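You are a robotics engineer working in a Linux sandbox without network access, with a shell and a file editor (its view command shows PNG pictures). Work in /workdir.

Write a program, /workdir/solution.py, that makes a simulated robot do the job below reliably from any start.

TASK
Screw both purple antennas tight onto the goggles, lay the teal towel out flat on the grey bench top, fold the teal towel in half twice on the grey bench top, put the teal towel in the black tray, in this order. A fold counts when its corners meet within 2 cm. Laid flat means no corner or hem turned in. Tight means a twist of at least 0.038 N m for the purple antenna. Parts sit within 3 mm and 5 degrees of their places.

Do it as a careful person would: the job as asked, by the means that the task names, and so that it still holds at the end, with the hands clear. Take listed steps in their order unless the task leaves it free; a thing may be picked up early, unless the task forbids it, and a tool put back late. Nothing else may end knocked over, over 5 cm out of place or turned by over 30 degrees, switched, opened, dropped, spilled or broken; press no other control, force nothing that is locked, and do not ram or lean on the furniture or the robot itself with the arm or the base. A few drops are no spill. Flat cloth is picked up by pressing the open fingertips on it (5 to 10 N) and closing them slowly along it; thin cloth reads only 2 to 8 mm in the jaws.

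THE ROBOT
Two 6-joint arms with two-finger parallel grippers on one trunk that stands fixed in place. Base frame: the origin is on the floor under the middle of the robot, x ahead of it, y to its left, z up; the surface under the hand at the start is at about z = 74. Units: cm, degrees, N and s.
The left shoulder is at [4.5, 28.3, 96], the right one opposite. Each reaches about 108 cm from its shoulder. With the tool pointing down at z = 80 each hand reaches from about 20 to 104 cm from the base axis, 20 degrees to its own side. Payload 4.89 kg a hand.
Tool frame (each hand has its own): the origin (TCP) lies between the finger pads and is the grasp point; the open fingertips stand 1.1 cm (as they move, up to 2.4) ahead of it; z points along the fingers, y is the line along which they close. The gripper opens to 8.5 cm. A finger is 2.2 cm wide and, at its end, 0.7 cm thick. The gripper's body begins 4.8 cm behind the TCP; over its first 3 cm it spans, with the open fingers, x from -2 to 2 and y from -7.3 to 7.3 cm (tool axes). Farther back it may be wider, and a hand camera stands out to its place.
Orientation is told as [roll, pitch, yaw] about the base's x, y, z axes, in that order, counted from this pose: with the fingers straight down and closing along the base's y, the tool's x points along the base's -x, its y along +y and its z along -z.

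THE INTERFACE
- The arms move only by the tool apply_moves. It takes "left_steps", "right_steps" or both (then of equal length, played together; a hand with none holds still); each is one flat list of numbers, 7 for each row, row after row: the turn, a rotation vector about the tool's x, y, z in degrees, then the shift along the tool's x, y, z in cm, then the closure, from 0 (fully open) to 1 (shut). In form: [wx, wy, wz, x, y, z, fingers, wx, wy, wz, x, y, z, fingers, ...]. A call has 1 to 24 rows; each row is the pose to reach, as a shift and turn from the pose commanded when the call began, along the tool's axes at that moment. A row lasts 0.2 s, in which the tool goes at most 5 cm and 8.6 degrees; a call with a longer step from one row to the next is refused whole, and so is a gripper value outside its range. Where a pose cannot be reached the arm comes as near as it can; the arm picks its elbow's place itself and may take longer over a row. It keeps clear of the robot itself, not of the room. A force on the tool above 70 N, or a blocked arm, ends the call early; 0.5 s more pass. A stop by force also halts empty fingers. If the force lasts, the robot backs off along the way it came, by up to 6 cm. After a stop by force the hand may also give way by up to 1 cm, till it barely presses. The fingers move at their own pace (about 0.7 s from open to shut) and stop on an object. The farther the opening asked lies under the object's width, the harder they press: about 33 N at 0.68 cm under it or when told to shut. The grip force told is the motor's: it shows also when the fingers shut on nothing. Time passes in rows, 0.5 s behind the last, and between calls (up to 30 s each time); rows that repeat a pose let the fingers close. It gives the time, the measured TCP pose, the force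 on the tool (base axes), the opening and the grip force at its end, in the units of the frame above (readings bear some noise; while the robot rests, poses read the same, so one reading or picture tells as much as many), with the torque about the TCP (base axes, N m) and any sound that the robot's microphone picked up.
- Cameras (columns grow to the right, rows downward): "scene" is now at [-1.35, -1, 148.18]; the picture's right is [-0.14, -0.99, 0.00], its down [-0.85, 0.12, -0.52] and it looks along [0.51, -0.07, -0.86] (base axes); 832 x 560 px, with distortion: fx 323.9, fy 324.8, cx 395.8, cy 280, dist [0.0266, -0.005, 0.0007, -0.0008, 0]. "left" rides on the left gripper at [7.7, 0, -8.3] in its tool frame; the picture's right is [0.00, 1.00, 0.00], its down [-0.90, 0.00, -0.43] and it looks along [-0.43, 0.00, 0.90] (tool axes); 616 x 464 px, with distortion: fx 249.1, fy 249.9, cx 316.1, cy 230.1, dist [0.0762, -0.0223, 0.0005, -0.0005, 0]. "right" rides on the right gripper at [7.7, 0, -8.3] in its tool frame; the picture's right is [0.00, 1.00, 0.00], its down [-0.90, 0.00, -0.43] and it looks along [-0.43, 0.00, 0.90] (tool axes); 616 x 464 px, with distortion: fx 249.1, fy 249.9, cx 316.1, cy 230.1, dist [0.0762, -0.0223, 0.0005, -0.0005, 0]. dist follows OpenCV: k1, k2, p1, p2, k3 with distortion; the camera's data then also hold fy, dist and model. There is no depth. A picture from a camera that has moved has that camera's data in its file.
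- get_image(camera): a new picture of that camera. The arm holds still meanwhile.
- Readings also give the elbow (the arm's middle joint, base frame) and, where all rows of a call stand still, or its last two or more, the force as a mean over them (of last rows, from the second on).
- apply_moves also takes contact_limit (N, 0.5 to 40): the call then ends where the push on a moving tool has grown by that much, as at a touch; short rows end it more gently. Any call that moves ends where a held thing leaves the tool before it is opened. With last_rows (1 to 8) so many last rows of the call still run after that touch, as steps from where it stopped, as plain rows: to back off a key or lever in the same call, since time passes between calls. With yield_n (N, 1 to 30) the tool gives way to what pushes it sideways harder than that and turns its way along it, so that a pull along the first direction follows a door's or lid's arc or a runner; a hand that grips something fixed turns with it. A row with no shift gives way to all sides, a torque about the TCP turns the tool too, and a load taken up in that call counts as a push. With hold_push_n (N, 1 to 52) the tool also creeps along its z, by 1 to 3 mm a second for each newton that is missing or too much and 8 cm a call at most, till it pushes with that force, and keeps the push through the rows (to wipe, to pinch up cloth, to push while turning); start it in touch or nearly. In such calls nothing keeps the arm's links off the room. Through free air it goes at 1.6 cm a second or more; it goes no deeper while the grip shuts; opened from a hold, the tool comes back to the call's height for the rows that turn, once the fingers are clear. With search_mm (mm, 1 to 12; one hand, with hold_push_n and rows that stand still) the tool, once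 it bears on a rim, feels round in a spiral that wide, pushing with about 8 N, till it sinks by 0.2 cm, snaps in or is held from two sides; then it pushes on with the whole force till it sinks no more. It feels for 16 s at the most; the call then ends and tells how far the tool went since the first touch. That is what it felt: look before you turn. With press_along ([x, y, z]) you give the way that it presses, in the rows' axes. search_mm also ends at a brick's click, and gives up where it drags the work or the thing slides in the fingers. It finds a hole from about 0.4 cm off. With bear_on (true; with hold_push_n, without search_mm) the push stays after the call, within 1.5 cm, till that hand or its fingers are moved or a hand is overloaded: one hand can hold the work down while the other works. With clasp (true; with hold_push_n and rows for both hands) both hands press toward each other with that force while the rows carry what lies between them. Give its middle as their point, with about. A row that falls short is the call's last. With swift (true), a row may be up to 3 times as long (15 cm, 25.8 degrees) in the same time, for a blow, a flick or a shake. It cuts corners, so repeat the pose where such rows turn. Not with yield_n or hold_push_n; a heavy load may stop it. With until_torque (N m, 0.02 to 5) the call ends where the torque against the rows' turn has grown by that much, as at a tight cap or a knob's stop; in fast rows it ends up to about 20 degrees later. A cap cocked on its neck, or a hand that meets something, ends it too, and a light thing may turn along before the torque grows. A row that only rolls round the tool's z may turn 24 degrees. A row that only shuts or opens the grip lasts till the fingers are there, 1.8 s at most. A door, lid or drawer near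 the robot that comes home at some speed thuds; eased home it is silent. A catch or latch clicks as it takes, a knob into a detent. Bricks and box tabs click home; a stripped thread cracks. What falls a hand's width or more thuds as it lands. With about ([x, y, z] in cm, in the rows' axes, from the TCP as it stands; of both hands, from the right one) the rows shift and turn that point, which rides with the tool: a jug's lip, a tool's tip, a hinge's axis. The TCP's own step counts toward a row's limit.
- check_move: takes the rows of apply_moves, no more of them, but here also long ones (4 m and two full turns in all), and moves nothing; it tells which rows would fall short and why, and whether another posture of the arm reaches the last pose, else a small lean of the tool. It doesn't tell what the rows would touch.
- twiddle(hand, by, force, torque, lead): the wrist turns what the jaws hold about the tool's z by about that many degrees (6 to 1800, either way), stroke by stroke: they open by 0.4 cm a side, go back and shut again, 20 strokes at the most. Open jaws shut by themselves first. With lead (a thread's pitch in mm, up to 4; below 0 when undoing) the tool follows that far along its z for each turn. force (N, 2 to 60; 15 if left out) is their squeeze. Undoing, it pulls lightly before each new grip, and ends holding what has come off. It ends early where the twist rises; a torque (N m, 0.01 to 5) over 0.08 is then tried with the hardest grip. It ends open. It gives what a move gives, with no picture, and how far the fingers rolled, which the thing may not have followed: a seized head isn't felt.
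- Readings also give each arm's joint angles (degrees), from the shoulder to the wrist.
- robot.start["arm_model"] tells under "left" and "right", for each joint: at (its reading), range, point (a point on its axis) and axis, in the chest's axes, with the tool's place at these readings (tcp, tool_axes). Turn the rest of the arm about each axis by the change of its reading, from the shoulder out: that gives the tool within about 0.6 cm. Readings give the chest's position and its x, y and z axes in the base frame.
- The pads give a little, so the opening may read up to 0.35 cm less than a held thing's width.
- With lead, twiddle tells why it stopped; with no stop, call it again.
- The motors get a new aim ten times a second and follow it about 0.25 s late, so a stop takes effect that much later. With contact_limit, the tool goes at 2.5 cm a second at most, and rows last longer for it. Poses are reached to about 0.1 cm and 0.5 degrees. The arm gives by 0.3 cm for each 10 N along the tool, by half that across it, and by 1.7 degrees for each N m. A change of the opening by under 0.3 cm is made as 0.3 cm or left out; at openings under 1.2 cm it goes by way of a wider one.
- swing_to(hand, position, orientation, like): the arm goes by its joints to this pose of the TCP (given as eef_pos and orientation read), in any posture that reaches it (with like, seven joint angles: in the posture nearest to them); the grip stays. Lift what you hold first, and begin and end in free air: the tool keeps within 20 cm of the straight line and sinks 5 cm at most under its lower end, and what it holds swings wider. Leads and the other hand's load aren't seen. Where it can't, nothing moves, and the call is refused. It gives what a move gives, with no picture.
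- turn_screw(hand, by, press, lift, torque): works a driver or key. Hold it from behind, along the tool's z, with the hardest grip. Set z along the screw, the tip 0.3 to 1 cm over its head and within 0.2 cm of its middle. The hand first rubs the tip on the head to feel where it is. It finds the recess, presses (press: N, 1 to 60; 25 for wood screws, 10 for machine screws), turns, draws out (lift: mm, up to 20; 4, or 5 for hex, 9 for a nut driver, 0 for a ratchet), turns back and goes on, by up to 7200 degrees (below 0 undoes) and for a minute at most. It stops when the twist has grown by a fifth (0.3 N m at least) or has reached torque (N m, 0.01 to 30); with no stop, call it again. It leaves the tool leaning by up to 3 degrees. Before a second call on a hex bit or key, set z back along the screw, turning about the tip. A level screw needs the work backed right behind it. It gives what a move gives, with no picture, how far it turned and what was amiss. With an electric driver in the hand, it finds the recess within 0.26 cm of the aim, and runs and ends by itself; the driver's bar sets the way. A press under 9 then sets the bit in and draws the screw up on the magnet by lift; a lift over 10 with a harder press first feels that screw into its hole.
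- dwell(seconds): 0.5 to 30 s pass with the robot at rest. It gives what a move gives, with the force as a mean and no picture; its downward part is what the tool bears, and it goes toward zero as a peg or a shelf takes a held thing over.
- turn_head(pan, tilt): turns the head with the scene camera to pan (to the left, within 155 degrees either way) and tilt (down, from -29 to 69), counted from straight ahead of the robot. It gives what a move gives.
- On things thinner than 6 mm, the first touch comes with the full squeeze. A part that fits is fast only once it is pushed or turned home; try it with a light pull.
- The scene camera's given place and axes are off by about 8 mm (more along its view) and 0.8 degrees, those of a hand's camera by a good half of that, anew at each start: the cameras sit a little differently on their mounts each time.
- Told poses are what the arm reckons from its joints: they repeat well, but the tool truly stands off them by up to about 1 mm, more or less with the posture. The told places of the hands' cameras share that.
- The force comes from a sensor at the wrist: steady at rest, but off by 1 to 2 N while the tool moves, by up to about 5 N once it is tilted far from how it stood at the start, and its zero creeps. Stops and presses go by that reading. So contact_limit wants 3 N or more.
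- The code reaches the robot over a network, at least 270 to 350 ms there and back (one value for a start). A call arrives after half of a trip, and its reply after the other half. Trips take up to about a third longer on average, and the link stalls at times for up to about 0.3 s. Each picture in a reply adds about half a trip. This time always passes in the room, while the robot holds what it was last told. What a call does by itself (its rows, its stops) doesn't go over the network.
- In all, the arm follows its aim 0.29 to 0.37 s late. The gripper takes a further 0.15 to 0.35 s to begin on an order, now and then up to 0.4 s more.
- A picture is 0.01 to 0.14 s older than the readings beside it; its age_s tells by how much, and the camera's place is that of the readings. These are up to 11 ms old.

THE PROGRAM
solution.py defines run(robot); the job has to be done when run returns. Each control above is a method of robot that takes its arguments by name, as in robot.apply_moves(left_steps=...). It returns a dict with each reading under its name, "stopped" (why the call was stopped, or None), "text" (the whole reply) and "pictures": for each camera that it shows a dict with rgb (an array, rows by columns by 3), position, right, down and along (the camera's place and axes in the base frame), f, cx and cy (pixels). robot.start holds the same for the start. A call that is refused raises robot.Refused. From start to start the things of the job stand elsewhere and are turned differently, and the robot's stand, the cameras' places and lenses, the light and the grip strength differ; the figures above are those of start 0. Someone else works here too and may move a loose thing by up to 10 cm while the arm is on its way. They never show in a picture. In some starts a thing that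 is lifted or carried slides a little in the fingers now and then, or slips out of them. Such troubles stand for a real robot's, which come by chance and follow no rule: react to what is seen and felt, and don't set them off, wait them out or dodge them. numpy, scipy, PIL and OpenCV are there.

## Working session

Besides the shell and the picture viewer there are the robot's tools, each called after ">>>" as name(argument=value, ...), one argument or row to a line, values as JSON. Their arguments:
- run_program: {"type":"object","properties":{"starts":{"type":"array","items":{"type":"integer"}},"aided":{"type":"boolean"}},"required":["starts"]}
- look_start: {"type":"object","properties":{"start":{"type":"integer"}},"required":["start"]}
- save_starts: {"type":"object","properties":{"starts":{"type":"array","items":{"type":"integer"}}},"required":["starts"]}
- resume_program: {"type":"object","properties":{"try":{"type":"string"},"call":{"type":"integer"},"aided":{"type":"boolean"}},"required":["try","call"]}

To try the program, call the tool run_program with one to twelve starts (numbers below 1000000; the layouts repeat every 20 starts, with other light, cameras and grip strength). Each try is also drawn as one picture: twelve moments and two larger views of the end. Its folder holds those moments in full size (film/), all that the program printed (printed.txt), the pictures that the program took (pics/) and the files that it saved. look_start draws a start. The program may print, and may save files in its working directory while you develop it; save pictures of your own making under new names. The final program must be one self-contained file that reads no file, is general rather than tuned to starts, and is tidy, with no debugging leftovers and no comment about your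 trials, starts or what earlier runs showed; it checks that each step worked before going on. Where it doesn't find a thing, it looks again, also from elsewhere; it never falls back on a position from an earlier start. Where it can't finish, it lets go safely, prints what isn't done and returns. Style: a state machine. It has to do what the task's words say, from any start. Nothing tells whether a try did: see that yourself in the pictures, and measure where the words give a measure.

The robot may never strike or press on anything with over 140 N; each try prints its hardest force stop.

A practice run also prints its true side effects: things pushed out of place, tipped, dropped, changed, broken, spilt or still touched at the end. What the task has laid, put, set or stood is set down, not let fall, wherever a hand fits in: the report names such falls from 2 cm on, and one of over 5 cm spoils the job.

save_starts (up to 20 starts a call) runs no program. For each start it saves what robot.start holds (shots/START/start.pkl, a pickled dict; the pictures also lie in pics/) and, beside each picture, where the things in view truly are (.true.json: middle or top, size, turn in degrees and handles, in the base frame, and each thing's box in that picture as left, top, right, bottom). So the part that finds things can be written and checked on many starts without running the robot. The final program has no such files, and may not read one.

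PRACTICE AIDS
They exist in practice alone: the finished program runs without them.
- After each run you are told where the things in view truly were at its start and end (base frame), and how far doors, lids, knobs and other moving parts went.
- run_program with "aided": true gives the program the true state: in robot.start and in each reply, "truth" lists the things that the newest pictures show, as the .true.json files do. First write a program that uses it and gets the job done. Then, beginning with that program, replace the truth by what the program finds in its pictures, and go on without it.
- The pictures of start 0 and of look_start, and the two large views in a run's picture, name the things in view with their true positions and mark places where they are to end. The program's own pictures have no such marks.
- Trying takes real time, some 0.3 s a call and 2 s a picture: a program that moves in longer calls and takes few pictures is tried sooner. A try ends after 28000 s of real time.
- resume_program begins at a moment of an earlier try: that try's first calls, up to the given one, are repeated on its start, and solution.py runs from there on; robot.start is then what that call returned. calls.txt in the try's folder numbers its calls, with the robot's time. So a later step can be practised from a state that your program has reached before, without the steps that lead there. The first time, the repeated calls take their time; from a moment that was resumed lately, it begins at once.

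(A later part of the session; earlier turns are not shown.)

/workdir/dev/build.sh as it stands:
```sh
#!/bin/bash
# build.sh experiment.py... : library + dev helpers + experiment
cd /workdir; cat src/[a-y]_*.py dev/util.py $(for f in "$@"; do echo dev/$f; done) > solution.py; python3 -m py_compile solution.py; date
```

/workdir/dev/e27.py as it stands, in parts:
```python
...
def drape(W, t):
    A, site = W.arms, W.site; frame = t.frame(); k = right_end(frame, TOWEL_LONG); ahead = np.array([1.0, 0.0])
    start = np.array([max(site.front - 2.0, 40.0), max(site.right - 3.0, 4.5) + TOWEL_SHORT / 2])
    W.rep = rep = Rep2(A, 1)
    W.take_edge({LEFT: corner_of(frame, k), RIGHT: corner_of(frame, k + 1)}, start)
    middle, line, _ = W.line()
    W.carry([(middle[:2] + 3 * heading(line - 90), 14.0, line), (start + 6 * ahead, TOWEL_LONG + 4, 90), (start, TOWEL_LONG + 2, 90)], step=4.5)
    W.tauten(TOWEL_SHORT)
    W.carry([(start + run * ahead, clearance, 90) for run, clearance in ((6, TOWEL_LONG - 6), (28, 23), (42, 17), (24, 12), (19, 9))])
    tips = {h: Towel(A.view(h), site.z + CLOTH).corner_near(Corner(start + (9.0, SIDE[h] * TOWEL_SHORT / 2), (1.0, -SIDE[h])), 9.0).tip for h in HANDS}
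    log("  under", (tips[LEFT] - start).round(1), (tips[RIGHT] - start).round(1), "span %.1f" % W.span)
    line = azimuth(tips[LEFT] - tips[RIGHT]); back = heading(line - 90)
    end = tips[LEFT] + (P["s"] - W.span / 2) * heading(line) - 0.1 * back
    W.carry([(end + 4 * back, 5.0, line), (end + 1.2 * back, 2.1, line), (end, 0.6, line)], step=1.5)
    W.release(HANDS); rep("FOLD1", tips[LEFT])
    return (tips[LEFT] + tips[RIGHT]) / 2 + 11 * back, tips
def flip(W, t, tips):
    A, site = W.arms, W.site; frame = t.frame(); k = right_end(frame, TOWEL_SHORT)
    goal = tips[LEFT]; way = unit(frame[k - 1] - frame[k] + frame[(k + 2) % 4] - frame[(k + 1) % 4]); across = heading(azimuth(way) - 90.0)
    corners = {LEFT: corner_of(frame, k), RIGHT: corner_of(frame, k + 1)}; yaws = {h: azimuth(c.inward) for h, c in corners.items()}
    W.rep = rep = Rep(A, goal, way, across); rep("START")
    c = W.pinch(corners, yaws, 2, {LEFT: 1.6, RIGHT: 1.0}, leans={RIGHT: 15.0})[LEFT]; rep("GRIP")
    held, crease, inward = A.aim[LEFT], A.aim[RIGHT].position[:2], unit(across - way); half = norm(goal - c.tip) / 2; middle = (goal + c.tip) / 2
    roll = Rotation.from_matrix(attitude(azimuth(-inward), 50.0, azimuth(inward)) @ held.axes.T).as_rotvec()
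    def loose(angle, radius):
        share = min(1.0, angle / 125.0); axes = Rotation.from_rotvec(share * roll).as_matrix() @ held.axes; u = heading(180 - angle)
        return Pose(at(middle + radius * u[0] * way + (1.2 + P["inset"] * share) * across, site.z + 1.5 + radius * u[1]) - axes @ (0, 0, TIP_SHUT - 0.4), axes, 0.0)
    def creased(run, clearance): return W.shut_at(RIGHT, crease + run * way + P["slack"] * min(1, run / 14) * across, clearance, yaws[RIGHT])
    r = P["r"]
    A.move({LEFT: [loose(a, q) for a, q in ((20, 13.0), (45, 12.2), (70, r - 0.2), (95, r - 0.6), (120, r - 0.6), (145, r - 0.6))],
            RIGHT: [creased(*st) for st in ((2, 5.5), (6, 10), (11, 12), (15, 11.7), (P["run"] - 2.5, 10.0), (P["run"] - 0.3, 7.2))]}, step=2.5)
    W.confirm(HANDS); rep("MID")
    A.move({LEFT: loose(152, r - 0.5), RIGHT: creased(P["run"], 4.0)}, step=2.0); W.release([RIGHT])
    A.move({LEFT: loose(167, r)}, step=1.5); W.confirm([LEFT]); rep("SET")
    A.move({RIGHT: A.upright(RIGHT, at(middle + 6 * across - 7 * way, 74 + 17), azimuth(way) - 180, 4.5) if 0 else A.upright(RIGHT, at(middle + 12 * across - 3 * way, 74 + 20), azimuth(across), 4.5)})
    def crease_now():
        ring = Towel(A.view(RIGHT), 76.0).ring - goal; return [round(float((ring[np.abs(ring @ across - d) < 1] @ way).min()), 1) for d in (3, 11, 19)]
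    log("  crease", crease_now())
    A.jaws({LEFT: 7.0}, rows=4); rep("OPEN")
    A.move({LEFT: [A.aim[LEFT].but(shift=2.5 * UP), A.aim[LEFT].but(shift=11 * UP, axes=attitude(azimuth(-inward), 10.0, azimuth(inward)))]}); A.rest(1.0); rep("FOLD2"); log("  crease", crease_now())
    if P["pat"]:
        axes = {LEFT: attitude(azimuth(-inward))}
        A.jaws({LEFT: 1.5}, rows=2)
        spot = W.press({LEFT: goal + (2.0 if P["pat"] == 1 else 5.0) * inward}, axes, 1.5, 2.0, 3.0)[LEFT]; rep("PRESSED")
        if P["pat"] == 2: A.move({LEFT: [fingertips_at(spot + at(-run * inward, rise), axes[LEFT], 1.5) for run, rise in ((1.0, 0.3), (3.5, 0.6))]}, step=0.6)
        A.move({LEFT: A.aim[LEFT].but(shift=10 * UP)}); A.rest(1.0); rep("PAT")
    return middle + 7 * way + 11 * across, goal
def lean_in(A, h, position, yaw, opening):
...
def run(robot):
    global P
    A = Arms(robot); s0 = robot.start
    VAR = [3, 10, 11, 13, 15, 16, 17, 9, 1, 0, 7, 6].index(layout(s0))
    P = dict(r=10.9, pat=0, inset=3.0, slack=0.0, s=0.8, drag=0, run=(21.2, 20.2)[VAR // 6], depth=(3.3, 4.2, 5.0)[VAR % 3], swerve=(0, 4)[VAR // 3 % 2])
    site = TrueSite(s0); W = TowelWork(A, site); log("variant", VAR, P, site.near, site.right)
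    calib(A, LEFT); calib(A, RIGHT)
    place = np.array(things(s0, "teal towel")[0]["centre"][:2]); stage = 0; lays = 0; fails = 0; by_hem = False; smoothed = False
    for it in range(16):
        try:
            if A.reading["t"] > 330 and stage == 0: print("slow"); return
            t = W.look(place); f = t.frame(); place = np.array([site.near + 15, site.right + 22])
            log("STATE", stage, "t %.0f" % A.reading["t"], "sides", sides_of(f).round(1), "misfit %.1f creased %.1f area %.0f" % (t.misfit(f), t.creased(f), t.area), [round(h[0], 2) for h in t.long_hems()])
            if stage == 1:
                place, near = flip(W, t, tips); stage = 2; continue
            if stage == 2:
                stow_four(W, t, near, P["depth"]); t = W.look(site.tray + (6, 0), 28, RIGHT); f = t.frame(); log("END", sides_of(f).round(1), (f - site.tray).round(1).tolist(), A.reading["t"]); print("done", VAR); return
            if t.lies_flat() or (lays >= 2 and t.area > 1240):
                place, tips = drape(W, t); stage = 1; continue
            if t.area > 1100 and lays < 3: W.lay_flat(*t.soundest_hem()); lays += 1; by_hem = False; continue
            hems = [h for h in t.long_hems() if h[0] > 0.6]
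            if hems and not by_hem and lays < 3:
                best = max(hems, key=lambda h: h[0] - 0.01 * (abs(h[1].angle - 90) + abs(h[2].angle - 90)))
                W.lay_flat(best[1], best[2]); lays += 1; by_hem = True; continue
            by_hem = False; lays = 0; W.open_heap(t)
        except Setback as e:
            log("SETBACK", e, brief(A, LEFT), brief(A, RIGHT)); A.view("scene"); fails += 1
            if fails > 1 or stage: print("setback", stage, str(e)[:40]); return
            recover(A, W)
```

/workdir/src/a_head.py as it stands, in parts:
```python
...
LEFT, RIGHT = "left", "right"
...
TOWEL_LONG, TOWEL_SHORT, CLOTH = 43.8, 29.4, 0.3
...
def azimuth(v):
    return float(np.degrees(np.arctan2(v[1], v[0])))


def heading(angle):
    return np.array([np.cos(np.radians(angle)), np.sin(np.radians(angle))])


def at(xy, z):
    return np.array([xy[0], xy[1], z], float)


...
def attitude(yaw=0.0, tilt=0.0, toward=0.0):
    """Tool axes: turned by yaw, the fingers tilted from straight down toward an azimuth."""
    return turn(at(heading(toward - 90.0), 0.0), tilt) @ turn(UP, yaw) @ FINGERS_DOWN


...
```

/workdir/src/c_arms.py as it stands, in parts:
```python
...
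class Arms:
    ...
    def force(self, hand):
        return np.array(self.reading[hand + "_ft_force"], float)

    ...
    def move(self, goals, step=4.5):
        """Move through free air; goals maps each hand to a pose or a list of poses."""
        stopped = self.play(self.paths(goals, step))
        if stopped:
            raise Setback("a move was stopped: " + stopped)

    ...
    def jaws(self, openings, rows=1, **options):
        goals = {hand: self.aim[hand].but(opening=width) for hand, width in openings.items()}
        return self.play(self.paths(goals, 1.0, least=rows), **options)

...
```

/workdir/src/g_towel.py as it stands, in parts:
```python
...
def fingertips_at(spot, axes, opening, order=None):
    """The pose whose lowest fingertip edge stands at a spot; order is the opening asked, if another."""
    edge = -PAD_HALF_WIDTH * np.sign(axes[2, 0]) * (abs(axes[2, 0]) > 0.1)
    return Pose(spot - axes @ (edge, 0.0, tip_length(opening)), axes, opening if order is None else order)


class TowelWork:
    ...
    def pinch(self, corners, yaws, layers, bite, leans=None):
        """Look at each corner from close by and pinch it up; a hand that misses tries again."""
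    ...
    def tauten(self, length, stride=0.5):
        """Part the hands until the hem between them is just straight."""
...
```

```bash
cd /workdir; cat src/g_towel.py
```

```text
# ---------------------------------------------------------------- handling the towel

def fingertips_at(spot, axes, opening, order=None):
    """The pose whose lowest fingertip edge stands at a spot; order is the opening asked, if another."""
    edge = -PAD_HALF_WIDTH * np.sign(axes[2, 0]) * (abs(axes[2, 0]) > 0.1)
    return Pose(spot - axes @ (edge, 0.0, tip_length(opening)), axes, opening if order is None else order)


class TowelWork:
    """Pinches, hangs, lays, folds and stows the towel in the free lane of the bench."""

    FOLD_X = 52.0   # Nearer than this, a leaning hand's arm meets the trunk.

    def __init__(self, arms, site):
        self.arms, self.site = arms, site
        self.span, self.yaws = 0.0, {}

    def height(self, clearance):
        """The TCP's height at which shut fingertips stand this far over the bench."""
        return self.site.z + TIP_SHUT + clearance

    def shut_at(self, hand, place, clearance, yaw):
        return self.arms.upright(hand, at(place, self.height(clearance)), yaw, 0.0)

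    def park(self, hand):
        return {hand: Pose(at(self.site.parking[hand], self.site.z + 30), attitude(), JAW_MAX)}

    def look(self, place, height=38.0, hand=LEFT):
        """See the whole towel from above."""
        for _ in range(3):
            above = self.arms.upright(hand, at(place - (3.0, 0.0), self.site.z + height), 0.0, JAW_MAX)
            self.arms.move({hand: above, **self.park(RIGHT if hand == LEFT else LEFT)})
            towel = Towel(self.arms.view(hand), self.site.z + CLOTH)
            if towel.whole and norm(towel.middle - place) < 12.0:
                break
            place = towel.middle
        log("LOOK", towel.middle.round(1), tw(self.arms))  # dev
        return towel

    def holds(self, hand):
        return self.arms.aim[hand].opening < 0.1 < self.arms.width(hand)

    def confirm(self, hands):
        if not all(self.holds(hand) for hand in hands):
            raise Setback("the towel is not in the fingers")

    # Pinching.

    def press(self, places, axes, opening, thickness, push=6.5):
        """Set the open fingertips down at these places till they bear; returns the spots they then aim at."""
        arms = self.arms
        spots = {hand: at(place, self.site.z + thickness) for hand, place in places.items()}

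        def descend(rise):
            rows = arms.paths({hand: fingertips_at(spots[hand] + rise * UP, axes[hand], opening) for hand in spots}, 3.0)
            if arms.play({hand: poses + poses[-1:] * 2 for hand, poses in rows.items()}):
                raise Setback("the fingers met something on their way down")
            return {hand: arms.force(hand)[2] for hand in spots}

        arms.move({hand: fingertips_at(spots[hand] + 9.0 * UP, axes[hand], opening) for hand in spots})
        free = descend(4.0)
        for _ in range(8):
            lacking = {hand: push - force + free[hand] for hand, force in descend(0.0).items()}
            log("  press", ["%.2f %.1f" % (spots[h][2] - 74, push - lacking[h]) for h in spots])  # dev
            if all(-3.5 < lack < 1.8 for lack in lacking.values()):
                return spots
            for hand, lack in lacking.items():
                spots[hand] = spots[hand] - np.clip(0.05 * lack, -1.0, 0.4) * UP
        raise Setback("the fingers found no footing")

    def gather(self, spots, axes, opening):
        """Shut the pressed fingers slowly, drawing back as they lengthen, and lift what they have gathered."""
        arms = self.arms
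        for _ in range(4):
            widths = [*np.arange(max(map(arms.width, spots)) - 0.45, 1.2, -0.45), *[0.0] * 5]
            rolls = [0.1 * (-1) ** k for k in range(len(widths) - 1)] + [0.0]
            if not arms.play({hand: [fingertips_at(spot, axes[hand] @ turn(UP, roll), before, width)
                                     for before, width, roll in zip([opening] + widths, widths, rolls)]
                              for hand, spot in spots.items()}):
                break
        for _ in range(3):
            if not arms.play({hand: [arms.aim[hand].but(shift=rise * UP, opening=0.0) for rise in (1.0, 2.5)]
                              for hand in spots}):
                break
        arms.note(arms.reading, list(spots))

    def pinch(self, corners, yaws, layers, bite, leans=None):
        """Look at each corner from close by and pinch it up; a hand that misses tries again."""
        arms, corners, leans = self.arms, dict(corners), leans or {}
        bites = bite if isinstance(bite, dict) else dict.fromkeys(corners, bite)
        opening = min(2 * max(bites.values()) + 3.8, JAW_MAX)
        for attempt in range(3):
            hands = [hand for hand in corners if not self.holds(hand)]
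            if not hands:
                break
            if attempt:
                self.release(hands)
            above = {hand: at(corners[hand].tip + corners[hand].inward, self.site.z + 13) for hand in hands}
            axes = {hand: attitude(yaws[hand], leans[hand], azimuth(corners[hand].inward)) if hand in leans
                    else arms.upright(hand, above[hand], yaws[hand], opening).axes for hand in hands}
            arms.move({hand: Pose(above[hand], axes[hand], opening) for hand in hands})
            places = {}
            for hand in hands:
                corner = Towel(arms.view(hand), self.site.z + min(layers, 3) * CLOTH).corner_near(corners[hand], 4.0)
                depth = bites[hand] + 0.3 * (corner.angle < 75) + 0.2 * (hand in leans) + 0.5 * attempt
                corners[hand], places[hand] = corner, corner.tip + depth * corner.inward
            self.gather(self.press(places, axes, opening, 0.0, 4.0 if layers == 2 else 6.5), axes, opening)
            for h in hands: c = corners[h]; d = min(np.array(tw(arms)[0]) - arms.aim[h].position, key=norm); log("PQ", h, attempt, layers, bite, "ang %.0f w %.2f along %.1f lat %.1f z %.1f" % (c.angle, arms.width(h), d[:2] @ c.inward, np.cross(c.inward, d[:2]), d[2]), "t", arms.reading["t"])  # dev
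        self.confirm(corners)
        return corners

    def release(self, hands):
        self.arms.jaws(dict.fromkeys(hands, 4.5), rows=3)
        self.arms.move({hand: self.arms.aim[hand].but(shift=12 * UP) for hand in hands})

    # Carrying with both hands.

    def link_hands(self):
        """From now on both hands keep their span and turn with the line between them."""
        _, line, self.span = self.line()
        self.yaws = {hand: self.arms.yaw(hand) - line for hand in HANDS}

    def line(self):
        """The middle between the hands, the azimuth from the right to the left one, and their span."""
        left, right = (self.arms.aim[hand].position for hand in HANDS)
        return (left + right) / 2, azimuth(left - right), norm((left - right)[:2])

    def tauten(self, length, stride=0.5):
        """Part the hands until the hem between them is just straight."""
        arms, pulls = self.arms, []
        middle, line, span = self.line()
        for self.span in np.arange(min(span, length - 0.5) - 0.2, length + 0.3, stride):
            self.carry([(middle[:2], middle[2] - self.height(0.0), line)])
            pulls.append((arms.force(RIGHT) - arms.force(LEFT))[:2] @ heading(line) / 2)
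            if pulls[-1] > min(pulls) + 1.0:
                self.span -= 0.4
                break
        log("TAUT", "%.1f -> %.1f" % (span, self.span), np.round(pulls, 1), [arms.width(h) for h in HANDS])  # dev

    def carry(self, stations, step=3.5):
        """Lead the linked hands through stations: their middle (x, y), their clearance, their line's azimuth."""
        middle, line, _ = self.line()
        last, goals = np.append(middle, line), {hand: [] for hand in HANDS}
        for place, clearance, line in stations:
            station = np.array([*place, self.height(clearance), last[3] + wrap(line - last[3])])
            for q in np.linspace(last, station, 2 + int(abs(station[3] - last[3]) / 15))[1:]:
                for hand in HANDS:
                    position = q[:3] + at(SIDE[hand] * self.span / 2 * heading(q[3]), 0.0)
                    goals[hand].append(self.arms.upright(hand, position, q[3] + self.yaws[hand], 0.0))
            last = station
        self.arms.move(goals, step)
        self.confirm(HANDS)

    def take_edge(self, corners, later_middle):
        """Pinch two corners that will hang side by side, the right hand's on the right."""
        turning = wrap(90.0 - azimuth(corners[LEFT].tip - corners[RIGHT].tip))
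        half = norm(corners[LEFT].tip - corners[RIGHT].tip) / 2
        yaws = {}
        for hand, corner in corners.items():
            later = later_middle + (0.0, SIDE[hand] * half)
            yaws[hand] = azimuth(corner.inward)
            if abs(self.arms.wrist_turn(hand, later, yaws[hand] + turning)) > 110:
                yaws[hand] = self.arms.easier_yaw(hand, corner.tip, yaws[hand], later, turning)
        self.pinch(corners, yaws, 1, 0.6)
        self.link_hands()

    # Spreading.

    def free_corner(self, towel):
        """The most corner-like tip of a heap that the left hand can take without touching anything else."""
        def merit(corner):
            return min(self.site.clearance(corner.tip), 12.0) - abs(corner.angle - 85.0) / 15.0

        corners = [corner for corner in towel.corners()
                   if self.arms.reaches(LEFT, at(corner.tip, self.height(3.0))) and self.site.clearance(corner.tip) > 5.0]
        if not corners:
            raise Setback("no corner of the towel can be reached")
        return max(corners, key=merit)

    def draw_out(self, corner, layers, bite):
        """Hang the towel from a corner and lay it along the lane; returns its far end and how far off that is."""
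        arms, site = self.arms, self.site
        start, lane = np.array([site.near + 2.0, site.right - 3.0]), 68.0
        way = heading(lane)
        turning = wrap(lane + 180.0 - azimuth(corner.inward))
        yaw = arms.easier_yaw(LEFT, corner.tip, azimuth(corner.inward), start + 30 * way, turning)
        corner = self.pinch({LEFT: corner}, {LEFT: yaw}, layers, bite)[LEFT]
        arms.move({LEFT: [self.shut_at(LEFT, corner.tip + (0.0, 4.0), 24.0, yaw),
                          self.shut_at(LEFT, start + 6 * way, 50.0, yaw + turning),
                          self.shut_at(LEFT, start, 56.0, yaw + turning)]})
        self.confirm([LEFT])
        arms.move({LEFT: [self.shut_at(LEFT, start + run * way, clearance, yaw + turning)
                          for run, clearance in ((16.0, 49.0), (32.0, 37.0), (62.0, 7.0), (68.0, 2.0))]}, step=4.0)
        self.confirm([LEFT])
        arms.move({RIGHT: arms.upright(RIGHT, at(start + 18 * way, site.z + 24.0), lane, JAW_MAX)})
        towel, held = Towel(arms.view(RIGHT), site.z + CLOTH), arms.aim[LEFT].position[:2]
        tail = max(towel.corners(), key=lambda c: norm(c.tip - held), default=None)
        if tail is None:
            raise Setback("the towel's far end is not in view")
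        log("TAIL", tail.tip.round(1), "%.0f %.0f len %.1f" % (tail.angle, azimuth(tail.inward), norm(tail.tip - held)), tw(arms))  # dev
        return tail, norm(tail.tip - held)

    def lay_diagonal(self, tail):
        """With one corner in the left hand, take the opposite one and lay the towel out between them."""
        arms, site = self.arms, self.site
        self.pinch({RIGHT: tail}, {RIGHT: azimuth(tail.inward)}, 1, 0.8)
        self.link_hands()
        end = np.array([site.near + 1.0, site.right])
        line = next((line for line in range(90, 55, -5)
                     if arms.reaches(RIGHT, at(end + (TOWEL_SHORT + 1) * heading(line - 56), self.height(2.0)))), 60)
        middle, back = end + 25 * heading(line), heading(line - 90)
        self.carry([(middle + 16 * back, 27.0, line), (middle + 32 * back, 25.0, line)], step=4.5)
        self.tauten(np.hypot(TOWEL_LONG, TOWEL_SHORT) - 1.5, 1.2)
        self.carry([(middle + run * back, clearance, line) for run, clearance in ((25, 19), (6, 4), (0, 0.7))])
        self.release(HANDS)

    def open_heap(self, towel):
        """Work from any tip of a heap to two opposite corners, and lay the towel out between those."""
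        corner = self.free_corner(towel)
        for attempt in range(3):
            if attempt:
                self.release([LEFT])
                self.arms.move(self.park(RIGHT))
            corner, length = self.draw_out(corner, *((1, 0.8) if attempt else (2, 1.5)))
            if length > (45.0 if attempt else 48.0):
                break
        self.lay_diagonal(corner)

    def lay_flat(self, first, second):
        """Hang the towel from the corners of a long hem and draw it onto the bench."""
        site = self.site
        outward = first.tip[1] < second.tip[1]
        corners = {RIGHT: first, LEFT: second} if outward else {LEFT: first, RIGHT: second}
        way = np.array([1.0 if outward else -1.0, 0.0])
        end = np.array([site.near, site.right]) + (TOWEL_SHORT if outward else 1.0, TOWEL_LONG / 2)
        start = end - (TOWEL_SHORT + 9) * way
        self.take_edge(corners, start)
        middle, line, _ = self.line()
        self.carry([(middle[:2], 12.0, line), (start + 8 * way, TOWEL_SHORT + 6, 90), (start, TOWEL_SHORT + 2, 90)], 4.5)
        self.tauten(TOWEL_LONG)
        self.carry([(start + 12 * way, TOWEL_SHORT - 4, 90), (end - 5 * way, 4.0, 90), (end, 0.5, 90)], step=3.0)
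        self.release(HANDS)

    def smooth(self, first, second):
        """Set the fingertips down inside the two corners of a long hem and draw the hem straight."""
        corners = dict(zip((RIGHT, LEFT), sorted((first, second), key=lambda corner: corner.tip[1])))
        hem = corners[LEFT].tip - corners[RIGHT].tip
        stroke = at(unit(hem), 0.0) * (max(TOWEL_LONG - norm(hem), 0.0) / 2 + 0.6)
        axes = dict.fromkeys(HANDS, attitude(azimuth(hem) - 90.0))
        spots = self.press({hand: c.tip + 3.2 * c.inward for hand, c in corners.items()}, axes, 1.5, CLOTH, 4.0)
        self.arms.move({hand: [fingertips_at(spots[hand] + SIDE[hand] * stroke + rise * UP, axes[hand], 1.5)
                               for rise in (0.0, 1.0)] for hand in HANDS}, step=0.4)
        self.arms.move({hand: self.arms.aim[hand].but(shift=10 * UP) for hand in HANDS})

    # Folding.

    def fold(self, frame, length, layers):
        """Pinch up the line that halves the sides of this length, let both halves hang and draw them onto the bench."""
        arms, site = self.arms, self.site
        k = right_end(frame, length)
        near, far = (frame[k] + frame[k - 1]) / 2, (frame[(k + 1) % 4] + frame[(k + 2) % 4]) / 2
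        across = azimuth(far - near)
        bites = (1.8, 1.8) if layers == 1 else P["bites"]
        near, far = near + bites[0] * heading(across), far - bites[1] * heading(across)
        reachable = [lean for lean in range(0, 5 if layers == 1 else 45, 5)
                     if arms.reaches(RIGHT, at(far, site.z + 13.0), attitude(0.0, lean, across))]
        if reachable or layers > 1:
            places = {LEFT: near, RIGHT: far}
            axes = {LEFT: attitude(across), RIGHT: attitude(across + 180.0, min(reachable, default=45), across)}
        else:
            places, axes = {LEFT: far, RIGHT: near}, dict.fromkeys(HANDS, attitude(across))
        upper = heading(across + (90.0 if places[LEFT] is near else -90.0))
        places = {hand: place + P["shift"][layers - 1] * upper for hand, place in places.items()}
        self.rep = rep = Rep2(arms, layers); rep("START", (near + far) / 2); log("  swap", not reachable, reachable[:1], (far - near).round(1))  # dev
        self.gather(self.press(places, axes, JAW_MAX, (2 * layers - 1) * CLOTH), axes, JAW_MAX)
        log("  widths", [arms.width(h) for h in HANDS])  # dev
        self.confirm(HANDS)
        self.link_hands()
        middle, line, _ = self.line()
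        hanging = length / 2 - 3.0
        end, ahead = np.array([self.FOLD_X, max(site.right + TOWEL_SHORT / 2, 12.0)]), np.array([1.0, 0.0])
        self.carry([(middle[:2], hanging + 4.0, line), (end + 12 * ahead, hanging + 5.0, 90)])
        rep("HANG")  # dev
        lean = P["lean"][layers - 1]
        axes = {hand: attitude(arms.yaw(hand), lean, 0.0) for hand in HANDS}
        for stations in ([(26.0, hanging + 2.5)], P["path"][layers - 1]):
            arms.move({hand: [Pose(at(end + (run, SIDE[hand] * self.span / 2), site.z + rise) - TIP_SHUT * axes[hand][:, 2],
                                   axes[hand], 0.0) for run, rise in stations] for hand in HANDS}, step=2.5)
            self.confirm(HANDS)
        rep("LAID")  # dev
        arms.jaws(dict.fromkeys(HANDS, 3.0), rows=3)
        arms.move({hand: [arms.aim[hand].but(shift=-4.5 * axes[hand][:, 2]), self.shut_at(hand, arms.aim[hand].position, 14.0, arms.yaw(hand)).but(opening=3.0)]
                   for hand in HANDS}, step=2.5)
        rep("FOLD%d" % layers)  # dev
        return end + length / 4 * ahead

    # Stowing.

    def stow(self, frame):
        """Pinch a ridge through all layers beside the four corners, carry the towel by it and draw it into the tray."""
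        arms, site = self.arms, self.site
        k = int(np.argmax(frame @ (1.0, -1.0)))
        short_side, long_side = sorted((frame[(k + 1) % 4] - frame[k], frame[k - 1] - frame[k]), key=norm)
        grip = frame[k] + 2.0 * unit(long_side) + (1.8 + JAW_MAX / 2) * unit(short_side)
        turning, length = wrap(site.tray_heading + 180.0 - azimuth(long_side)), norm(long_side)
        end = site.tray + turn(UP, turning)[:2, :2] @ (grip - frame.mean(axis=0))
        trail = heading(site.tray_heading + 180.0)
        start = end + (length - 6.0) * trail
        yaw = arms.easier_yaw(RIGHT, grip, azimuth(long_side), end, turning)
        arms.move(self.park(LEFT))
        axes = {RIGHT: attitude(yaw)}
        self.gather(self.press({RIGHT: grip}, axes, JAW_MAX, 5 * CLOTH), axes, JAW_MAX)
        log("  width", arms.width(RIGHT)); self.rep("SGRIP")  # dev
        self.confirm([RIGHT])
        arms.move({RIGHT: [self.shut_at(RIGHT, grip + 0.3 * long_side, 0.6 * length, yaw),
                           self.shut_at(RIGHT, grip + 0.5 * long_side, length + 12, yaw),
                           self.shut_at(RIGHT, start, length + 12, yaw + turning),
                           self.shut_at(RIGHT, start, length + 1, yaw + turning)]}, step=3.5)
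        self.confirm([RIGHT])
        arms.move({RIGHT: [self.shut_at(RIGHT, place, clearance, yaw + turning) for place, clearance
                           in ((start - 6 * trail, length - 7), *[(end + a * trail, b) for a, b in P["stow"]])]}, step=2.5)
        self.rep("STOWED")  # dev
        widths = [*np.arange(1.3, JAW_MAX, 0.6), JAW_MAX, JAW_MAX]
        arms.play({RIGHT: [fingertips_at(at(end, site.z + P["sink"]), attitude(yaw + turning), before, width)
                           for before, width in zip([0.0, 0.0] + widths, widths)]})
        arms.move({RIGHT: arms.aim[RIGHT].but(shift=14 * UP)})
        self.rep("FREE")  # dev
```

```bash
cd /workdir; python3 - <<'EOF'
s=open('src/g_towel.py').read()
s=s.replace('def pinch(self, corners, yaws, layers, bite, leans=None):','def pinch(self, corners, yaws, layers, bite, leans=None, aside=None):')
s=s.replace('corners[hand], places[hand] = corner, corner.tip + depth * corner.inward','corners[hand], places[hand] = corner, corner.tip + depth * corner.inward + (aside or {}).get(hand, 0.0)')
open('src/g_towel.py','w').write(s)
e=open('dev/e27.py').read()
e=e.replace('''    W.tauten(TOWEL_SHORT)
''','''    W.tauten(TOWEL_SHORT)
''')
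e=e.replace('''    line = azimuth(tips[LEFT] - tips[RIGHT]); back = heading(line - 90)
''','''    line = azimuth(tips[LEFT] - tips[RIGHT]); back = heading(line - 90); W.span += P["taut"]
''')
e=e.replace('''{LEFT: 1.6, RIGHT: 1.0}, leans={RIGHT: 15.0})''','''{LEFT: 1.5, RIGHT: 1.0}, leans={RIGHT: 15.0}, aside={LEFT: 0.6 * way})''')
e=e.replace('attitude(azimuth(-inward), 50.0, azimuth(inward)) @ held','attitude(azimuth(-inward), P["lean"], azimuth(inward)) @ held')
i=e.index('    if P["pat"]:'); j=e.index('    return middle + 7 * way')
e=e[:i]+'''    axes = attitude(azimuth(-inward) + 90 * P["edge"]); A.jaws({LEFT: 1.5}, rows=2)
    for rise in P["strokes"]:
        tipat = lambda run, z: fingertips_at(at(goal + run * inward, site.z + z), axes, 1.5)
        A.move({LEFT: [tipat(9.0, 7.0), tipat(8.0, rise)]}); f0 = A.force(LEFT)
        A.move({LEFT: [tipat(1.5, rise), tipat(-0.5, rise + 2.5)]}, step=1.0); A.move({LEFT: tipat(-0.5, 9.0)}); rep("STROKE%.1f" % rise)
'''+e[j:]
i=e.index('    P = dict('); j=e.index('    site = TrueSite')
e=e[:i]+'''    lean = (50.0, 68.0)[VAR % 2]
    P = dict(lean=lean, r=11.2 + 0.5 * (VAR % 2), inset=3.0 - 0.5 * (VAR % 2), slack=0.0, s=1.2, taut=0.5, drag=0, run=21.8, depth=3.9, swerve=0, edge=0, strokes=((2.4, 1.9), (1.9, 1.5))[VAR // 2 % 2])
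'''+e[j:]
e=e.replace('> 330','> 310')
open('dev/e29.py','w').write(e)
EOF
dev/build.sh e29.py; cat dev/lg.sh; python3 -c "
import json,glob
t=json.load(open(glob.glob('shots/0/pics/*scene*.true.json')[0]))
for o in (t if isinstance(t,list) else t['things']):
    if 'towel' in o['name']: print(o)
"
```

```text
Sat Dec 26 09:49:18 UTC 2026
#!/bin/bash
# lg.sh run start [width]: compact log
sed -e "s/array(//g; s/np.float64(//g; s/the commanded pose.*//; s/, /,/g; s/'//g" /workdir/runs/$1_start$2/log.txt | grep -v "^mount" | cut -c1-${3:-200}
{'name': 'teal towel', 'centre': [47.5, 4.2, 76.1], 'corners': [[38.9, -5.5, 74.7], [56.9, -2.2, 74.3], [64.9, 5.4, 74.3], [40.1, 15.3, 75.2]], 'top_z': 81.2, 'own_corners': [[45.8, 6.1, 74.3], [38.9, -5.5, 74.7], [64.9, 5.4, 74.3], [40.1, 15.3, 75.2]], 'lies_open': 0.32, 'box': [309, 222, 398, 301]}
```

>>> run_program(
  starts=[3,10,11,13,15,16,17,9,1,0,7,6],
  aided=true,
)

```text
start 3: the program ran to its end; ended at 342 s after 157 calls; force stops 0; side effects: none; picture: runs/040_start3/film.png
truly, at the start (base frame, cm): video goggles middle [45.1, -24.2, 76.6], turned 64.0 degrees; purple antenna middle [64.5, -30.9, 74.8], turned -63.0 degrees; purple antenna middle [68.3, -25.8, 74.8], turned 150.0 degrees; teal towel middle [61.2, -1.1, 76.6], its own corners [[60.4, 1.2, 74.3], [52.7, -9.6, 74.7], [68.4, -9.6, 74.8], [55.0, 10.9, 76.0]], 23% lying open; grey bench top top [64.9, 16.0, 74.0], turned -90.0 degrees; black tray top [48.9, -51.8, 74.4], turned -90.0 degrees; antenna holder middle [58.9, -29.0, 74.9], turned -90.0 degrees; black tray middle [48.9, -51.8, 75.7], turned -90.0 degrees
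truly, at the end (base frame, cm): video goggles middle [45.1, -24.2, 76.6], turned 64.0 degrees; purple antenna middle [64.5, -30.9, 74.8], turned -63.0 degrees; purple antenna middle [68.3, -25.8, 74.8], turned 150.0 degrees; teal towel middle [49.3, -51.0, 76.1], its own corners [[61.0, -59.6, 77.3], [57.3, -56.8, 75.1], [57.3, -57.7, 76.2], [59.2, -58.9, 75.9]], 25% lying open; grey bench top top [64.9, 16.0, 74.0], turned -90.0 degrees; black tray top [48.9, -51.8, 74.4], turned -90.0 degrees; black tray middle [48.9, -51.8, 75.7], turned -90.0 degrees; antenna holder middle [58.9, -29.0, 74.9], turned -90.0 degrees; folded orange t-shirt middle [49.3, 78.2, 77.1], turned -89.0 degrees; folded orange t-shirt middle [50.2, 78.7, 75.0], turned -91.0 degrees
done 0

start 10: the program ran to its end; ended at 270 s after 123 calls; force stops 1, the hardest at 70 N; side effects: none; picture: runs/040_start10/film.png
truly, at the start (base frame, cm): video goggles middle [47.6, -18.3, 76.6], turned -73.0 degrees; purple antenna middle [70.5, -28.8, 74.8], turned 92.0 degrees; purple antenna middle [62.9, -32.0, 74.8], turned -2.0 degrees; teal towel middle [59.3, 8.0, 76.6], its own corners [[56.9, 11.1, 74.3], [52.6, -2.2, 74.7], [64.9, 13.5, 74.4], [52.4, 19.3, 74.3]], 25% lying open; grey bench top top [69.9, 21.0, 74.0], turned -90.0 degrees; black tray top [53.9, -46.8, 74.4], turned -90.0 degrees; antenna holder middle [63.9, -24.0, 74.9], turned -90.0 degrees; black tray middle [53.9, -46.8, 75.7], turned -90.0 degrees
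truly, at the end (base frame, cm): video goggles middle [47.6, -18.3, 76.6], turned -73.0 degrees; purple antenna middle [70.5, -28.8, 74.8], turned 92.0 degrees; purple antenna middle [62.9, -32.0, 74.8], turned -2.0 degrees; teal towel middle [53.4, -45.2, 76.5], its own corners [[64.0, -52.6, 74.7], [63.6, -50.3, 74.7], [56.0, -39.6, 74.8], [67.8, -52.7, 75.6]], 27% lying open; grey bench top top [69.9, 21.0, 74.0], turned -90.0 degrees; black tray top [53.9, -46.8, 74.4], turned -90.0 degrees; black tray middle [53.9, -46.8, 75.7], turned -90.0 degrees; antenna holder middle [63.9, -24.0, 74.9], turned -90.0 degrees; folded orange t-shirt middle [54.4, 83.2, 77.1], turned -89.0 degrees
done 1

start 11: the program ran to its end; ended at 263 s after 124 calls; force stops 1, the hardest at 70 N; side effects: none; picture: runs/040_start11/film.png
truly, at the start (base frame, cm): video goggles middle [46.4, -28.5, 76.6], turned -39.0 degrees; purple antenna middle [67.4, -41.8, 74.8], turned 39.0 degrees; purple antenna middle [60.3, -33.3, 74.8], turned 178.0 degrees; teal towel middle [56.3, -2.4, 76.4], its own corners [[55.4, 1.5, 74.3], [49.9, -11.6, 74.5], [63.7, -10.6, 77.6], [49.2, 11.2, 74.3]], 25% lying open; grey bench top top [69.9, 11.0, 74.0], turned -90.0 degrees; black tray top [53.9, -56.8, 74.4], turned -90.0 degrees; antenna holder middle [63.9, -34.0, 74.9], turned -90.0 degrees; black tray middle [53.9, -56.8, 75.7], turned -90.0 degrees
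truly, at the end (base frame, cm): video goggles middle [46.4, -28.5, 76.6], turned -39.0 degrees; purple antenna middle [67.4, -41.8, 74.8], turned 39.0 degrees; purple antenna middle [60.3, -33.3, 74.8], turned 178.0 degrees; teal towel middle [55.8, -56.1, 76.2], its own corners [[65.9, -60.9, 74.8], [63.7, -60.1, 74.6], [54.4, -51.2, 74.7], [66.2, -61.5, 75.2]], 24% lying open; grey bench top top [69.9, 11.0, 74.0], turned -90.0 degrees; black tray top [53.9, -56.8, 74.4], turned -90.0 degrees; black tray middle [53.9, -56.8, 75.7], turned -90.0 degrees; antenna holder middle [63.9, -34.0, 74.9], turned -90.0 degrees; folded orange t-shirt middle [54.4, 73.2, 77.1], turned -89.0 degrees; folded orange t-shirt middle [55.2, 73.7, 75.0], turned -91.0 degrees
done 2

start 13: the program ran to its end; ended at 185 s after 92 calls; force stops 2, the hardest at 70 N; side effects: pit towel is still touched; picture: runs/040_start13/film.png
truly, at the start (base frame, cm): video goggles middle [43.9, -18.8, 76.6], turned 122.0 degrees; purple antenna middle [66.5, -29.8, 74.8], turned 18.0 degrees; purple antenna middle [67.0, -21.3, 74.8], turned 93.0 degrees; teal towel middle [55.8, 8.0, 76.5], its own corners [[54.5, 11.2, 74.3], [48.4, -1.1, 74.6], [63.2, -0.5, 75.5], [49.0, 21.0, 74.3]], 25% lying open; grey bench top top [64.9, 21.0, 74.0], turned -90.0 degrees; black tray top [48.9, -46.8, 74.4], turned -90.0 degrees; antenna holder middle [58.9, -24.0, 74.9], turned -90.0 degrees; black tray middle [48.9, -46.8, 75.7], turned -90.0 degrees
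truly, at the end (base frame, cm): video goggles middle [43.9, -18.8, 76.6], turned 122.0 degrees; teal towel middle [61.2, 19.6, 76.1], its own corners [[58.1, 5.6, 74.9], [49.6, 32.8, 74.7], [49.4, 31.9, 74.3], [57.9, 4.2, 74.7]], 41% lying open; grey bench top top [64.9, 21.0, 74.0], turned -90.0 degrees; black tray top [48.9, -46.8, 74.4], turned -90.0 degrees; antenna holder middle [58.9, -24.0, 74.9], turned -90.0 degrees
setback 1 a move was stopped: stopped in row 8 (le

start 15: the program ran to its end; ended at 339 s after 152 calls; force stops 0; side effects: none; picture: runs/040_start15/film.png
truly, at the start (base frame, cm): video goggles middle [31.9, -14.1, 76.6], turned 59.0 degrees; purple antenna middle [37.7, -31.7, 74.8], turned -1.0 degrees; purple antenna middle [30.6, -32.5, 74.8], turned 91.0 degrees; teal towel middle [50.1, 7.8, 76.4], its own corners [[48.9, 10.1, 74.3], [41.2, -0.4, 74.9], [56.9, -1.1, 77.0], [43.2, 17.7, 74.3]], 25% lying open; grey bench top top [54.9, 21.0, 74.0], turned -90.0 degrees; black tray top [38.9, -46.8, 74.4], turned -90.0 degrees; antenna holder middle [48.9, -24.0, 74.9], turned -90.0 degrees; black tray middle [38.9, -46.8, 75.7], turned -90.0 degrees
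truly, at the end (base frame, cm): video goggles middle [31.9, -14.1, 76.6], turned 59.0 degrees; purple antenna middle [39.0, -31.4, 74.8], turned 1.0 degrees; purple antenna middle [31.1, -33.5, 74.8], turned 100.0 degrees; teal towel middle [38.4, -45.0, 76.5], its own corners [[51.8, -53.6, 76.3], [37.4, -32.9, 74.3], [49.2, -51.7, 75.1], [49.1, -54.8, 74.7]], 27% lying open; grey bench top top [54.9, 21.0, 74.0], turned -90.0 degrees; black tray top [38.9, -46.8, 74.4], turned -90.0 degrees; black tray middle [38.9, -46.8, 75.7], turned -90.0 degrees; antenna holder middle [48.9, -24.0, 74.9], turned -90.0 degrees; folded orange t-shirt middle [39.3, 83.2, 77.1], turned -89.0 degrees; folded orange t-shirt middle [40.2, 83.7, 75.0], turned -91.0 degrees
done 4

start 16: the program ran to its end; ended at 263 s after 123 calls; force stops 2, the hardest at 70 N; side effects: none; picture: runs/040_start16/film.png
truly, at the start (base frame, cm): video goggles middle [39.0, -25.7, 76.6], turned 105.0 degrees; purple antenna middle [56.0, -24.4, 74.8], turned -120.0 degrees; purple antenna middle [48.7, -41.6, 74.8], turned 94.0 degrees; teal towel middle [45.8, -9.3, 76.7], its own corners [[45.2, -7.4, 74.3], [36.9, -17.2, 74.8], [54.7, -9.9, 76.0], [40.6, 4.2, 74.3]], 23% lying open; grey bench top top [59.9, 11.0, 74.0], turned -90.0 degrees; black tray top [43.9, -56.8, 74.4], turned -90.0 degrees; black tray middle [43.9, -56.8, 75.7], turned -90.0 degrees; antenna holder middle [53.9, -34.0, 74.9], turned -90.0 degrees
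truly, at the end (base frame, cm): video goggles middle [39.0, -25.7, 76.6], turned 105.0 degrees; purple antenna middle [56.0, -24.4, 74.8], turned -120.0 degrees; purple antenna middle [48.7, -41.6, 74.8], turned 94.0 degrees; teal towel middle [43.1, -54.8, 76.7], its own corners [[53.1, -67.2, 75.6], [51.4, -64.2, 75.2], [51.0, -64.6, 74.7], [38.0, -41.3, 76.5]], 27% lying open; grey bench top top [59.9, 11.0, 74.0], turned -90.0 degrees; black tray top [43.9, -57.0, 74.4], turned -90.0 degrees; black tray middle [43.9, -57.0, 75.7], turned -90.0 degrees; folded orange t-shirt middle [44.3, 73.2, 77.1], turned -89.0 degrees; antenna holder middle [53.9, -34.0, 74.9], turned -90.0 degrees; folded orange t-shirt middle [45.2, 73.7, 75.0], turned -91.0 degrees
done 5

start 17: the program ran to its end; ended at 306 s after 147 calls; force stops 1, the hardest at 70 N; side effects: none; picture: runs/040_start17/film.png
truly, at the start (base frame, cm): video goggles middle [35.4, -25.6, 76.6], turned 1.0 degrees; purple antenna middle [46.6, -14.6, 74.8], turned 60.0 degrees; purple antenna middle [57.6, -21.0, 74.8], turned 7.0 degrees; teal towel middle [53.0, -1.1, 76.6], its own corners [[52.4, 1.2, 74.3], [44.0, -9.0, 74.7], [60.8, -0.2, 75.3], [49.3, 14.2, 74.3]], 25% lying open; grey bench top top [59.9, 21.0, 74.0], turned -90.0 degrees; black tray top [43.9, -46.8, 74.4], turned -90.0 degrees; antenna holder middle [53.9, -24.0, 74.9], turned -90.0 degrees; black tray middle [43.9, -46.8, 75.7], turned -90.0 degrees
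truly, at the end (base frame, cm): video goggles middle [35.4, -25.6, 76.6], turned 1.0 degrees; purple antenna middle [46.6, -14.6, 74.8], turned 60.0 degrees; purple antenna middle [57.6, -21.0, 74.8], turned 7.0 degrees; teal towel middle [45.9, -46.5, 76.2], its own corners [[55.4, -48.8, 74.7], [53.5, -49.8, 74.7], [46.5, -48.3, 75.1], [55.0, -49.8, 74.6]], 23% lying open; grey bench top top [59.9, 21.0, 74.0], turned -90.0 degrees; black tray top [43.9, -46.8, 74.4], turned -90.0 degrees; black tray middle [43.9, -46.8, 75.7], turned -90.0 degrees; antenna holder middle [53.9, -24.0, 74.9], turned -90.0 degrees; folded orange t-shirt middle [44.3, 83.2, 77.1], turned -89.0 degrees; folded orange t-shirt middle [45.2, 83.7, 75.0], turned -91.0 degrees
done 6

start 9: the program ran to its end; ended at 273 s after 124 calls; force stops 0; side effects: none; picture: runs/040_start9/film.png
truly, at the start (base frame, cm): video goggles middle [41.3, -12.8, 76.6], turned 125.0 degrees; purple antenna middle [65.5, -11.7, 74.8], turned -101.0 degrees; purple antenna middle [65.2, -23.1, 74.8], turned -47.0 degrees; teal towel middle [59.8, 7.8, 76.5], its own corners [[59.6, 10.8, 74.3], [50.8, 0.2, 74.6], [67.2, 10.9, 75.0], [56.1, 22.1, 74.3]], 24% lying open; grey bench top top [64.9, 26.0, 74.0], turned -90.0 degrees; black tray top [48.9, -41.8, 74.4], turned -90.0 degrees; antenna holder middle [58.9, -19.0, 74.9], turned -90.0 degrees; black tray middle [48.9, -41.8, 75.7], turned -90.0 degrees
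truly, at the end (base frame, cm): video goggles middle [41.3, -12.8, 76.6], turned 125.0 degrees; purple antenna middle [65.5, -11.7, 74.8], turned -101.0 degrees; purple antenna middle [65.2, -23.1, 74.8], turned -47.0 degrees; teal towel middle [50.8, -41.1, 76.2], its own corners [[53.5, -45.3, 74.7], [50.8, -41.0, 75.2], [56.5, -36.1, 74.7], [60.3, -46.0, 74.7]], 25% lying open; grey bench top top [64.9, 26.0, 74.0], turned -90.0 degrees; black tray top [48.9, -41.8, 74.4], turned -90.0 degrees; black tray middle [48.9, -41.8, 75.7], turned -90.0 degrees; antenna holder middle [58.9, -19.0, 74.9], turned -90.0 degrees
setback 2 a move was stopped: the arm fell short

start 1: the program ran to its end; ended at 350 s after 154 calls; force stops 1, the hardest at 70 N; side effects: none; picture: runs/040_start1/film.png
truly, at the start (base frame, cm): video goggles middle [41.7, -35.2, 76.6], turned 88.0 degrees; purple antenna middle [50.4, -43.4, 74.8], turned 168.0 degrees; purple antenna middle [33.3, -27.5, 74.8], turned -95.0 degrees; teal towel middle [51.1, -10.5, 76.5], its own corners [[49.5, -8.0, 74.3], [43.7, -19.6, 74.9], [57.8, -6.9, 74.3], [43.0, 0.7, 74.3]], 24% lying open; grey bench top top [59.9, 11.0, 74.0], turned -90.0 degrees; black tray top [43.9, -56.8, 74.4], turned -90.0 degrees; antenna holder middle [53.9, -34.0, 74.9], turned -90.0 degrees; black tray middle [43.9, -56.8, 75.7], turned -90.0 degrees
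truly, at the end (base frame, cm): video goggles middle [41.7, -35.2, 76.6], turned 88.0 degrees; purple antenna middle [50.4, -43.4, 74.8], turned 168.0 degrees; purple antenna middle [33.3, -27.5, 74.8], turned -95.0 degrees; teal towel middle [43.4, -55.3, 76.4], its own corners [[56.8, -64.2, 76.5], [39.1, -49.5, 74.7], [53.7, -62.1, 74.7], [55.6, -63.3, 75.0]], 28% lying open; grey bench top top [59.9, 11.0, 74.0], turned -90.0 degrees; black tray top [43.9, -56.8, 74.4], turned -90.0 degrees; black tray middle [43.9, -56.8, 75.7], turned -90.0 degrees; folded orange t-shirt middle [44.3, 73.2, 77.1], turned -89.0 degrees; antenna holder middle [53.9, -34.0, 74.9], turned -90.0 degrees; folded orange t-shirt middle [45.2, 73.7, 75.0], turned -91.0 degrees
done 8

start 0: the program ran to its end; ended at 257 s after 118 calls; force stops 0; side effects: none; picture: runs/040_start0/film.png
truly, at the start (base frame, cm): video goggles middle [31.5, -10.3, 76.6], turned 123.0 degrees; purple antenna middle [56.8, -22.8, 74.8], turned 45.0 degrees; purple antenna middle [51.7, -28.4, 74.8], turned 152.0 degrees; teal towel middle [47.5, 4.2, 76.1], its own corners [[45.8, 6.1, 74.3], [38.9, -5.5, 74.7], [64.9, 5.4, 74.3], [40.1, 15.3, 75.2]], 32% lying open; grey bench top top [54.9, 26.0, 74.0], turned -90.0 degrees; black tray top [38.9, -41.8, 74.4], turned -90.0 degrees; antenna holder middle [48.9, -19.0, 74.9], turned -90.0 degrees; black tray middle [38.9, -41.8, 75.7], turned -90.0 degrees
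truly, at the end (base frame, cm): video goggles middle [31.5, -10.3, 76.6], turned 123.0 degrees; purple antenna middle [56.8, -22.8, 74.8], turned 45.0 degrees; purple antenna middle [51.7, -28.5, 74.8], turned 152.0 degrees; teal towel middle [40.0, -40.4, 76.2], its own corners [[47.7, -47.3, 74.7], [50.0, -48.5, 74.7], [51.4, -48.8, 74.7], [48.8, -46.1, 74.7]], 26% lying open; grey bench top top [54.9, 26.0, 74.0], turned -90.0 degrees; black tray top [38.9, -41.8, 74.4], turned -90.0 degrees; black tray middle [38.9, -41.8, 75.7], turned -90.0 degrees; antenna holder middle [48.9, -19.0, 74.9], turned -90.0 degrees
done 9

start 7: the program ran to its end; ended at 311 s after 140 calls; force stops 0; side effects: none; picture: runs/040_start7/film.png
truly, at the start (base frame, cm): video goggles middle [40.3, -16.4, 76.6], turned -66.0 degrees; purple antenna middle [61.2, -15.4, 74.8], turned -148.0 degrees; purple antenna middle [63.6, -30.1, 74.8], turned 36.0 degrees; teal towel middle [56.4, -2.0, 76.4], its own corners [[54.9, 0.9, 74.3], [48.9, -10.9, 75.0], [63.9, -0.2, 74.3], [48.6, 9.6, 74.3]], 24% lying open; grey bench top top [64.9, 21.0, 74.0], turned -90.0 degrees; black tray top [48.9, -46.8, 74.4], turned -90.0 degrees; antenna holder middle [58.9, -24.0, 74.9], turned -90.0 degrees; black tray middle [48.9, -46.8, 75.7], turned -90.0 degrees
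truly, at the end (base frame, cm): video goggles middle [40.3, -16.4, 76.6], turned -66.0 degrees; purple antenna middle [61.2, -15.4, 74.8], turned -148.0 degrees; purple antenna middle [63.6, -30.1, 74.8], turned 36.0 degrees; teal towel middle [50.6, -47.2, 75.7], its own corners [[60.9, -54.3, 74.9], [59.0, -51.7, 74.9], [61.2, -50.1, 75.3], [61.7, -53.1, 76.0]], 28% lying open; grey bench top top [64.9, 21.0, 74.0], turned -90.0 degrees; black tray top [48.9, -46.8, 74.4], turned -90.0 degrees; black tray middle [48.9, -46.8, 75.7], turned -90.0 degrees; antenna holder middle [58.9, -24.0, 74.9], turned -90.0 degrees; folded orange t-shirt middle [49.4, 83.2, 77.1], turned -89.0 degrees
done 10

start 6: the program ran to its end; ended at 344 s after 157 calls; force stops 0; side effects: none; picture: runs/040_start6/film.png
truly, at the start (base frame, cm): video goggles middle [35.1, -13.2, 76.6], turned -1.0 degrees; purple antenna middle [56.4, -17.9, 74.8], turned -121.0 degrees; purple antenna middle [54.5, -13.9, 74.8], turned -132.0 degrees; teal towel middle [47.1, 2.4, 76.3], its own corners [[46.2, 4.3, 74.3], [39.3, -5.7, 74.6], [57.4, -4.8, 77.1], [40.4, 15.1, 74.3]], 24% lying open; grey bench top top [54.9, 26.0, 74.0], turned -90.0 degrees; black tray top [38.9, -41.8, 74.4], turned -90.0 degrees; antenna holder middle [48.9, -19.0, 74.9], turned -90.0 degrees; black tray middle [38.9, -41.8, 75.7], turned -90.0 degrees
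truly, at the end (base frame, cm): video goggles middle [35.1, -13.2, 76.6], turned -1.0 degrees; purple antenna middle [56.4, -17.9, 74.8], turned -121.0 degrees; purple antenna middle [54.5, -13.9, 74.8], turned -132.0 degrees; teal towel middle [42.8, 30.6, 74.5], its own corners [[44.5, 56.0, 74.3], [50.3, 42.0, 74.3], [33.7, 5.1, 74.3], [60.9, 16.6, 74.8]], 71% lying open; grey bench top top [54.9, 26.0, 74.0], turned -90.0 degrees; black tray top [38.9, -41.8, 74.4], turned -90.0 degrees; antenna holder middle [48.9, -19.0, 74.9], turned -90.0 degrees; folded orange t-shirt middle [39.4, 88.2, 77.1], turned -89.0 degrees; folded orange t-shirt middle [40.2, 88.7, 75.0], turned -91.0 degrees
slow
```

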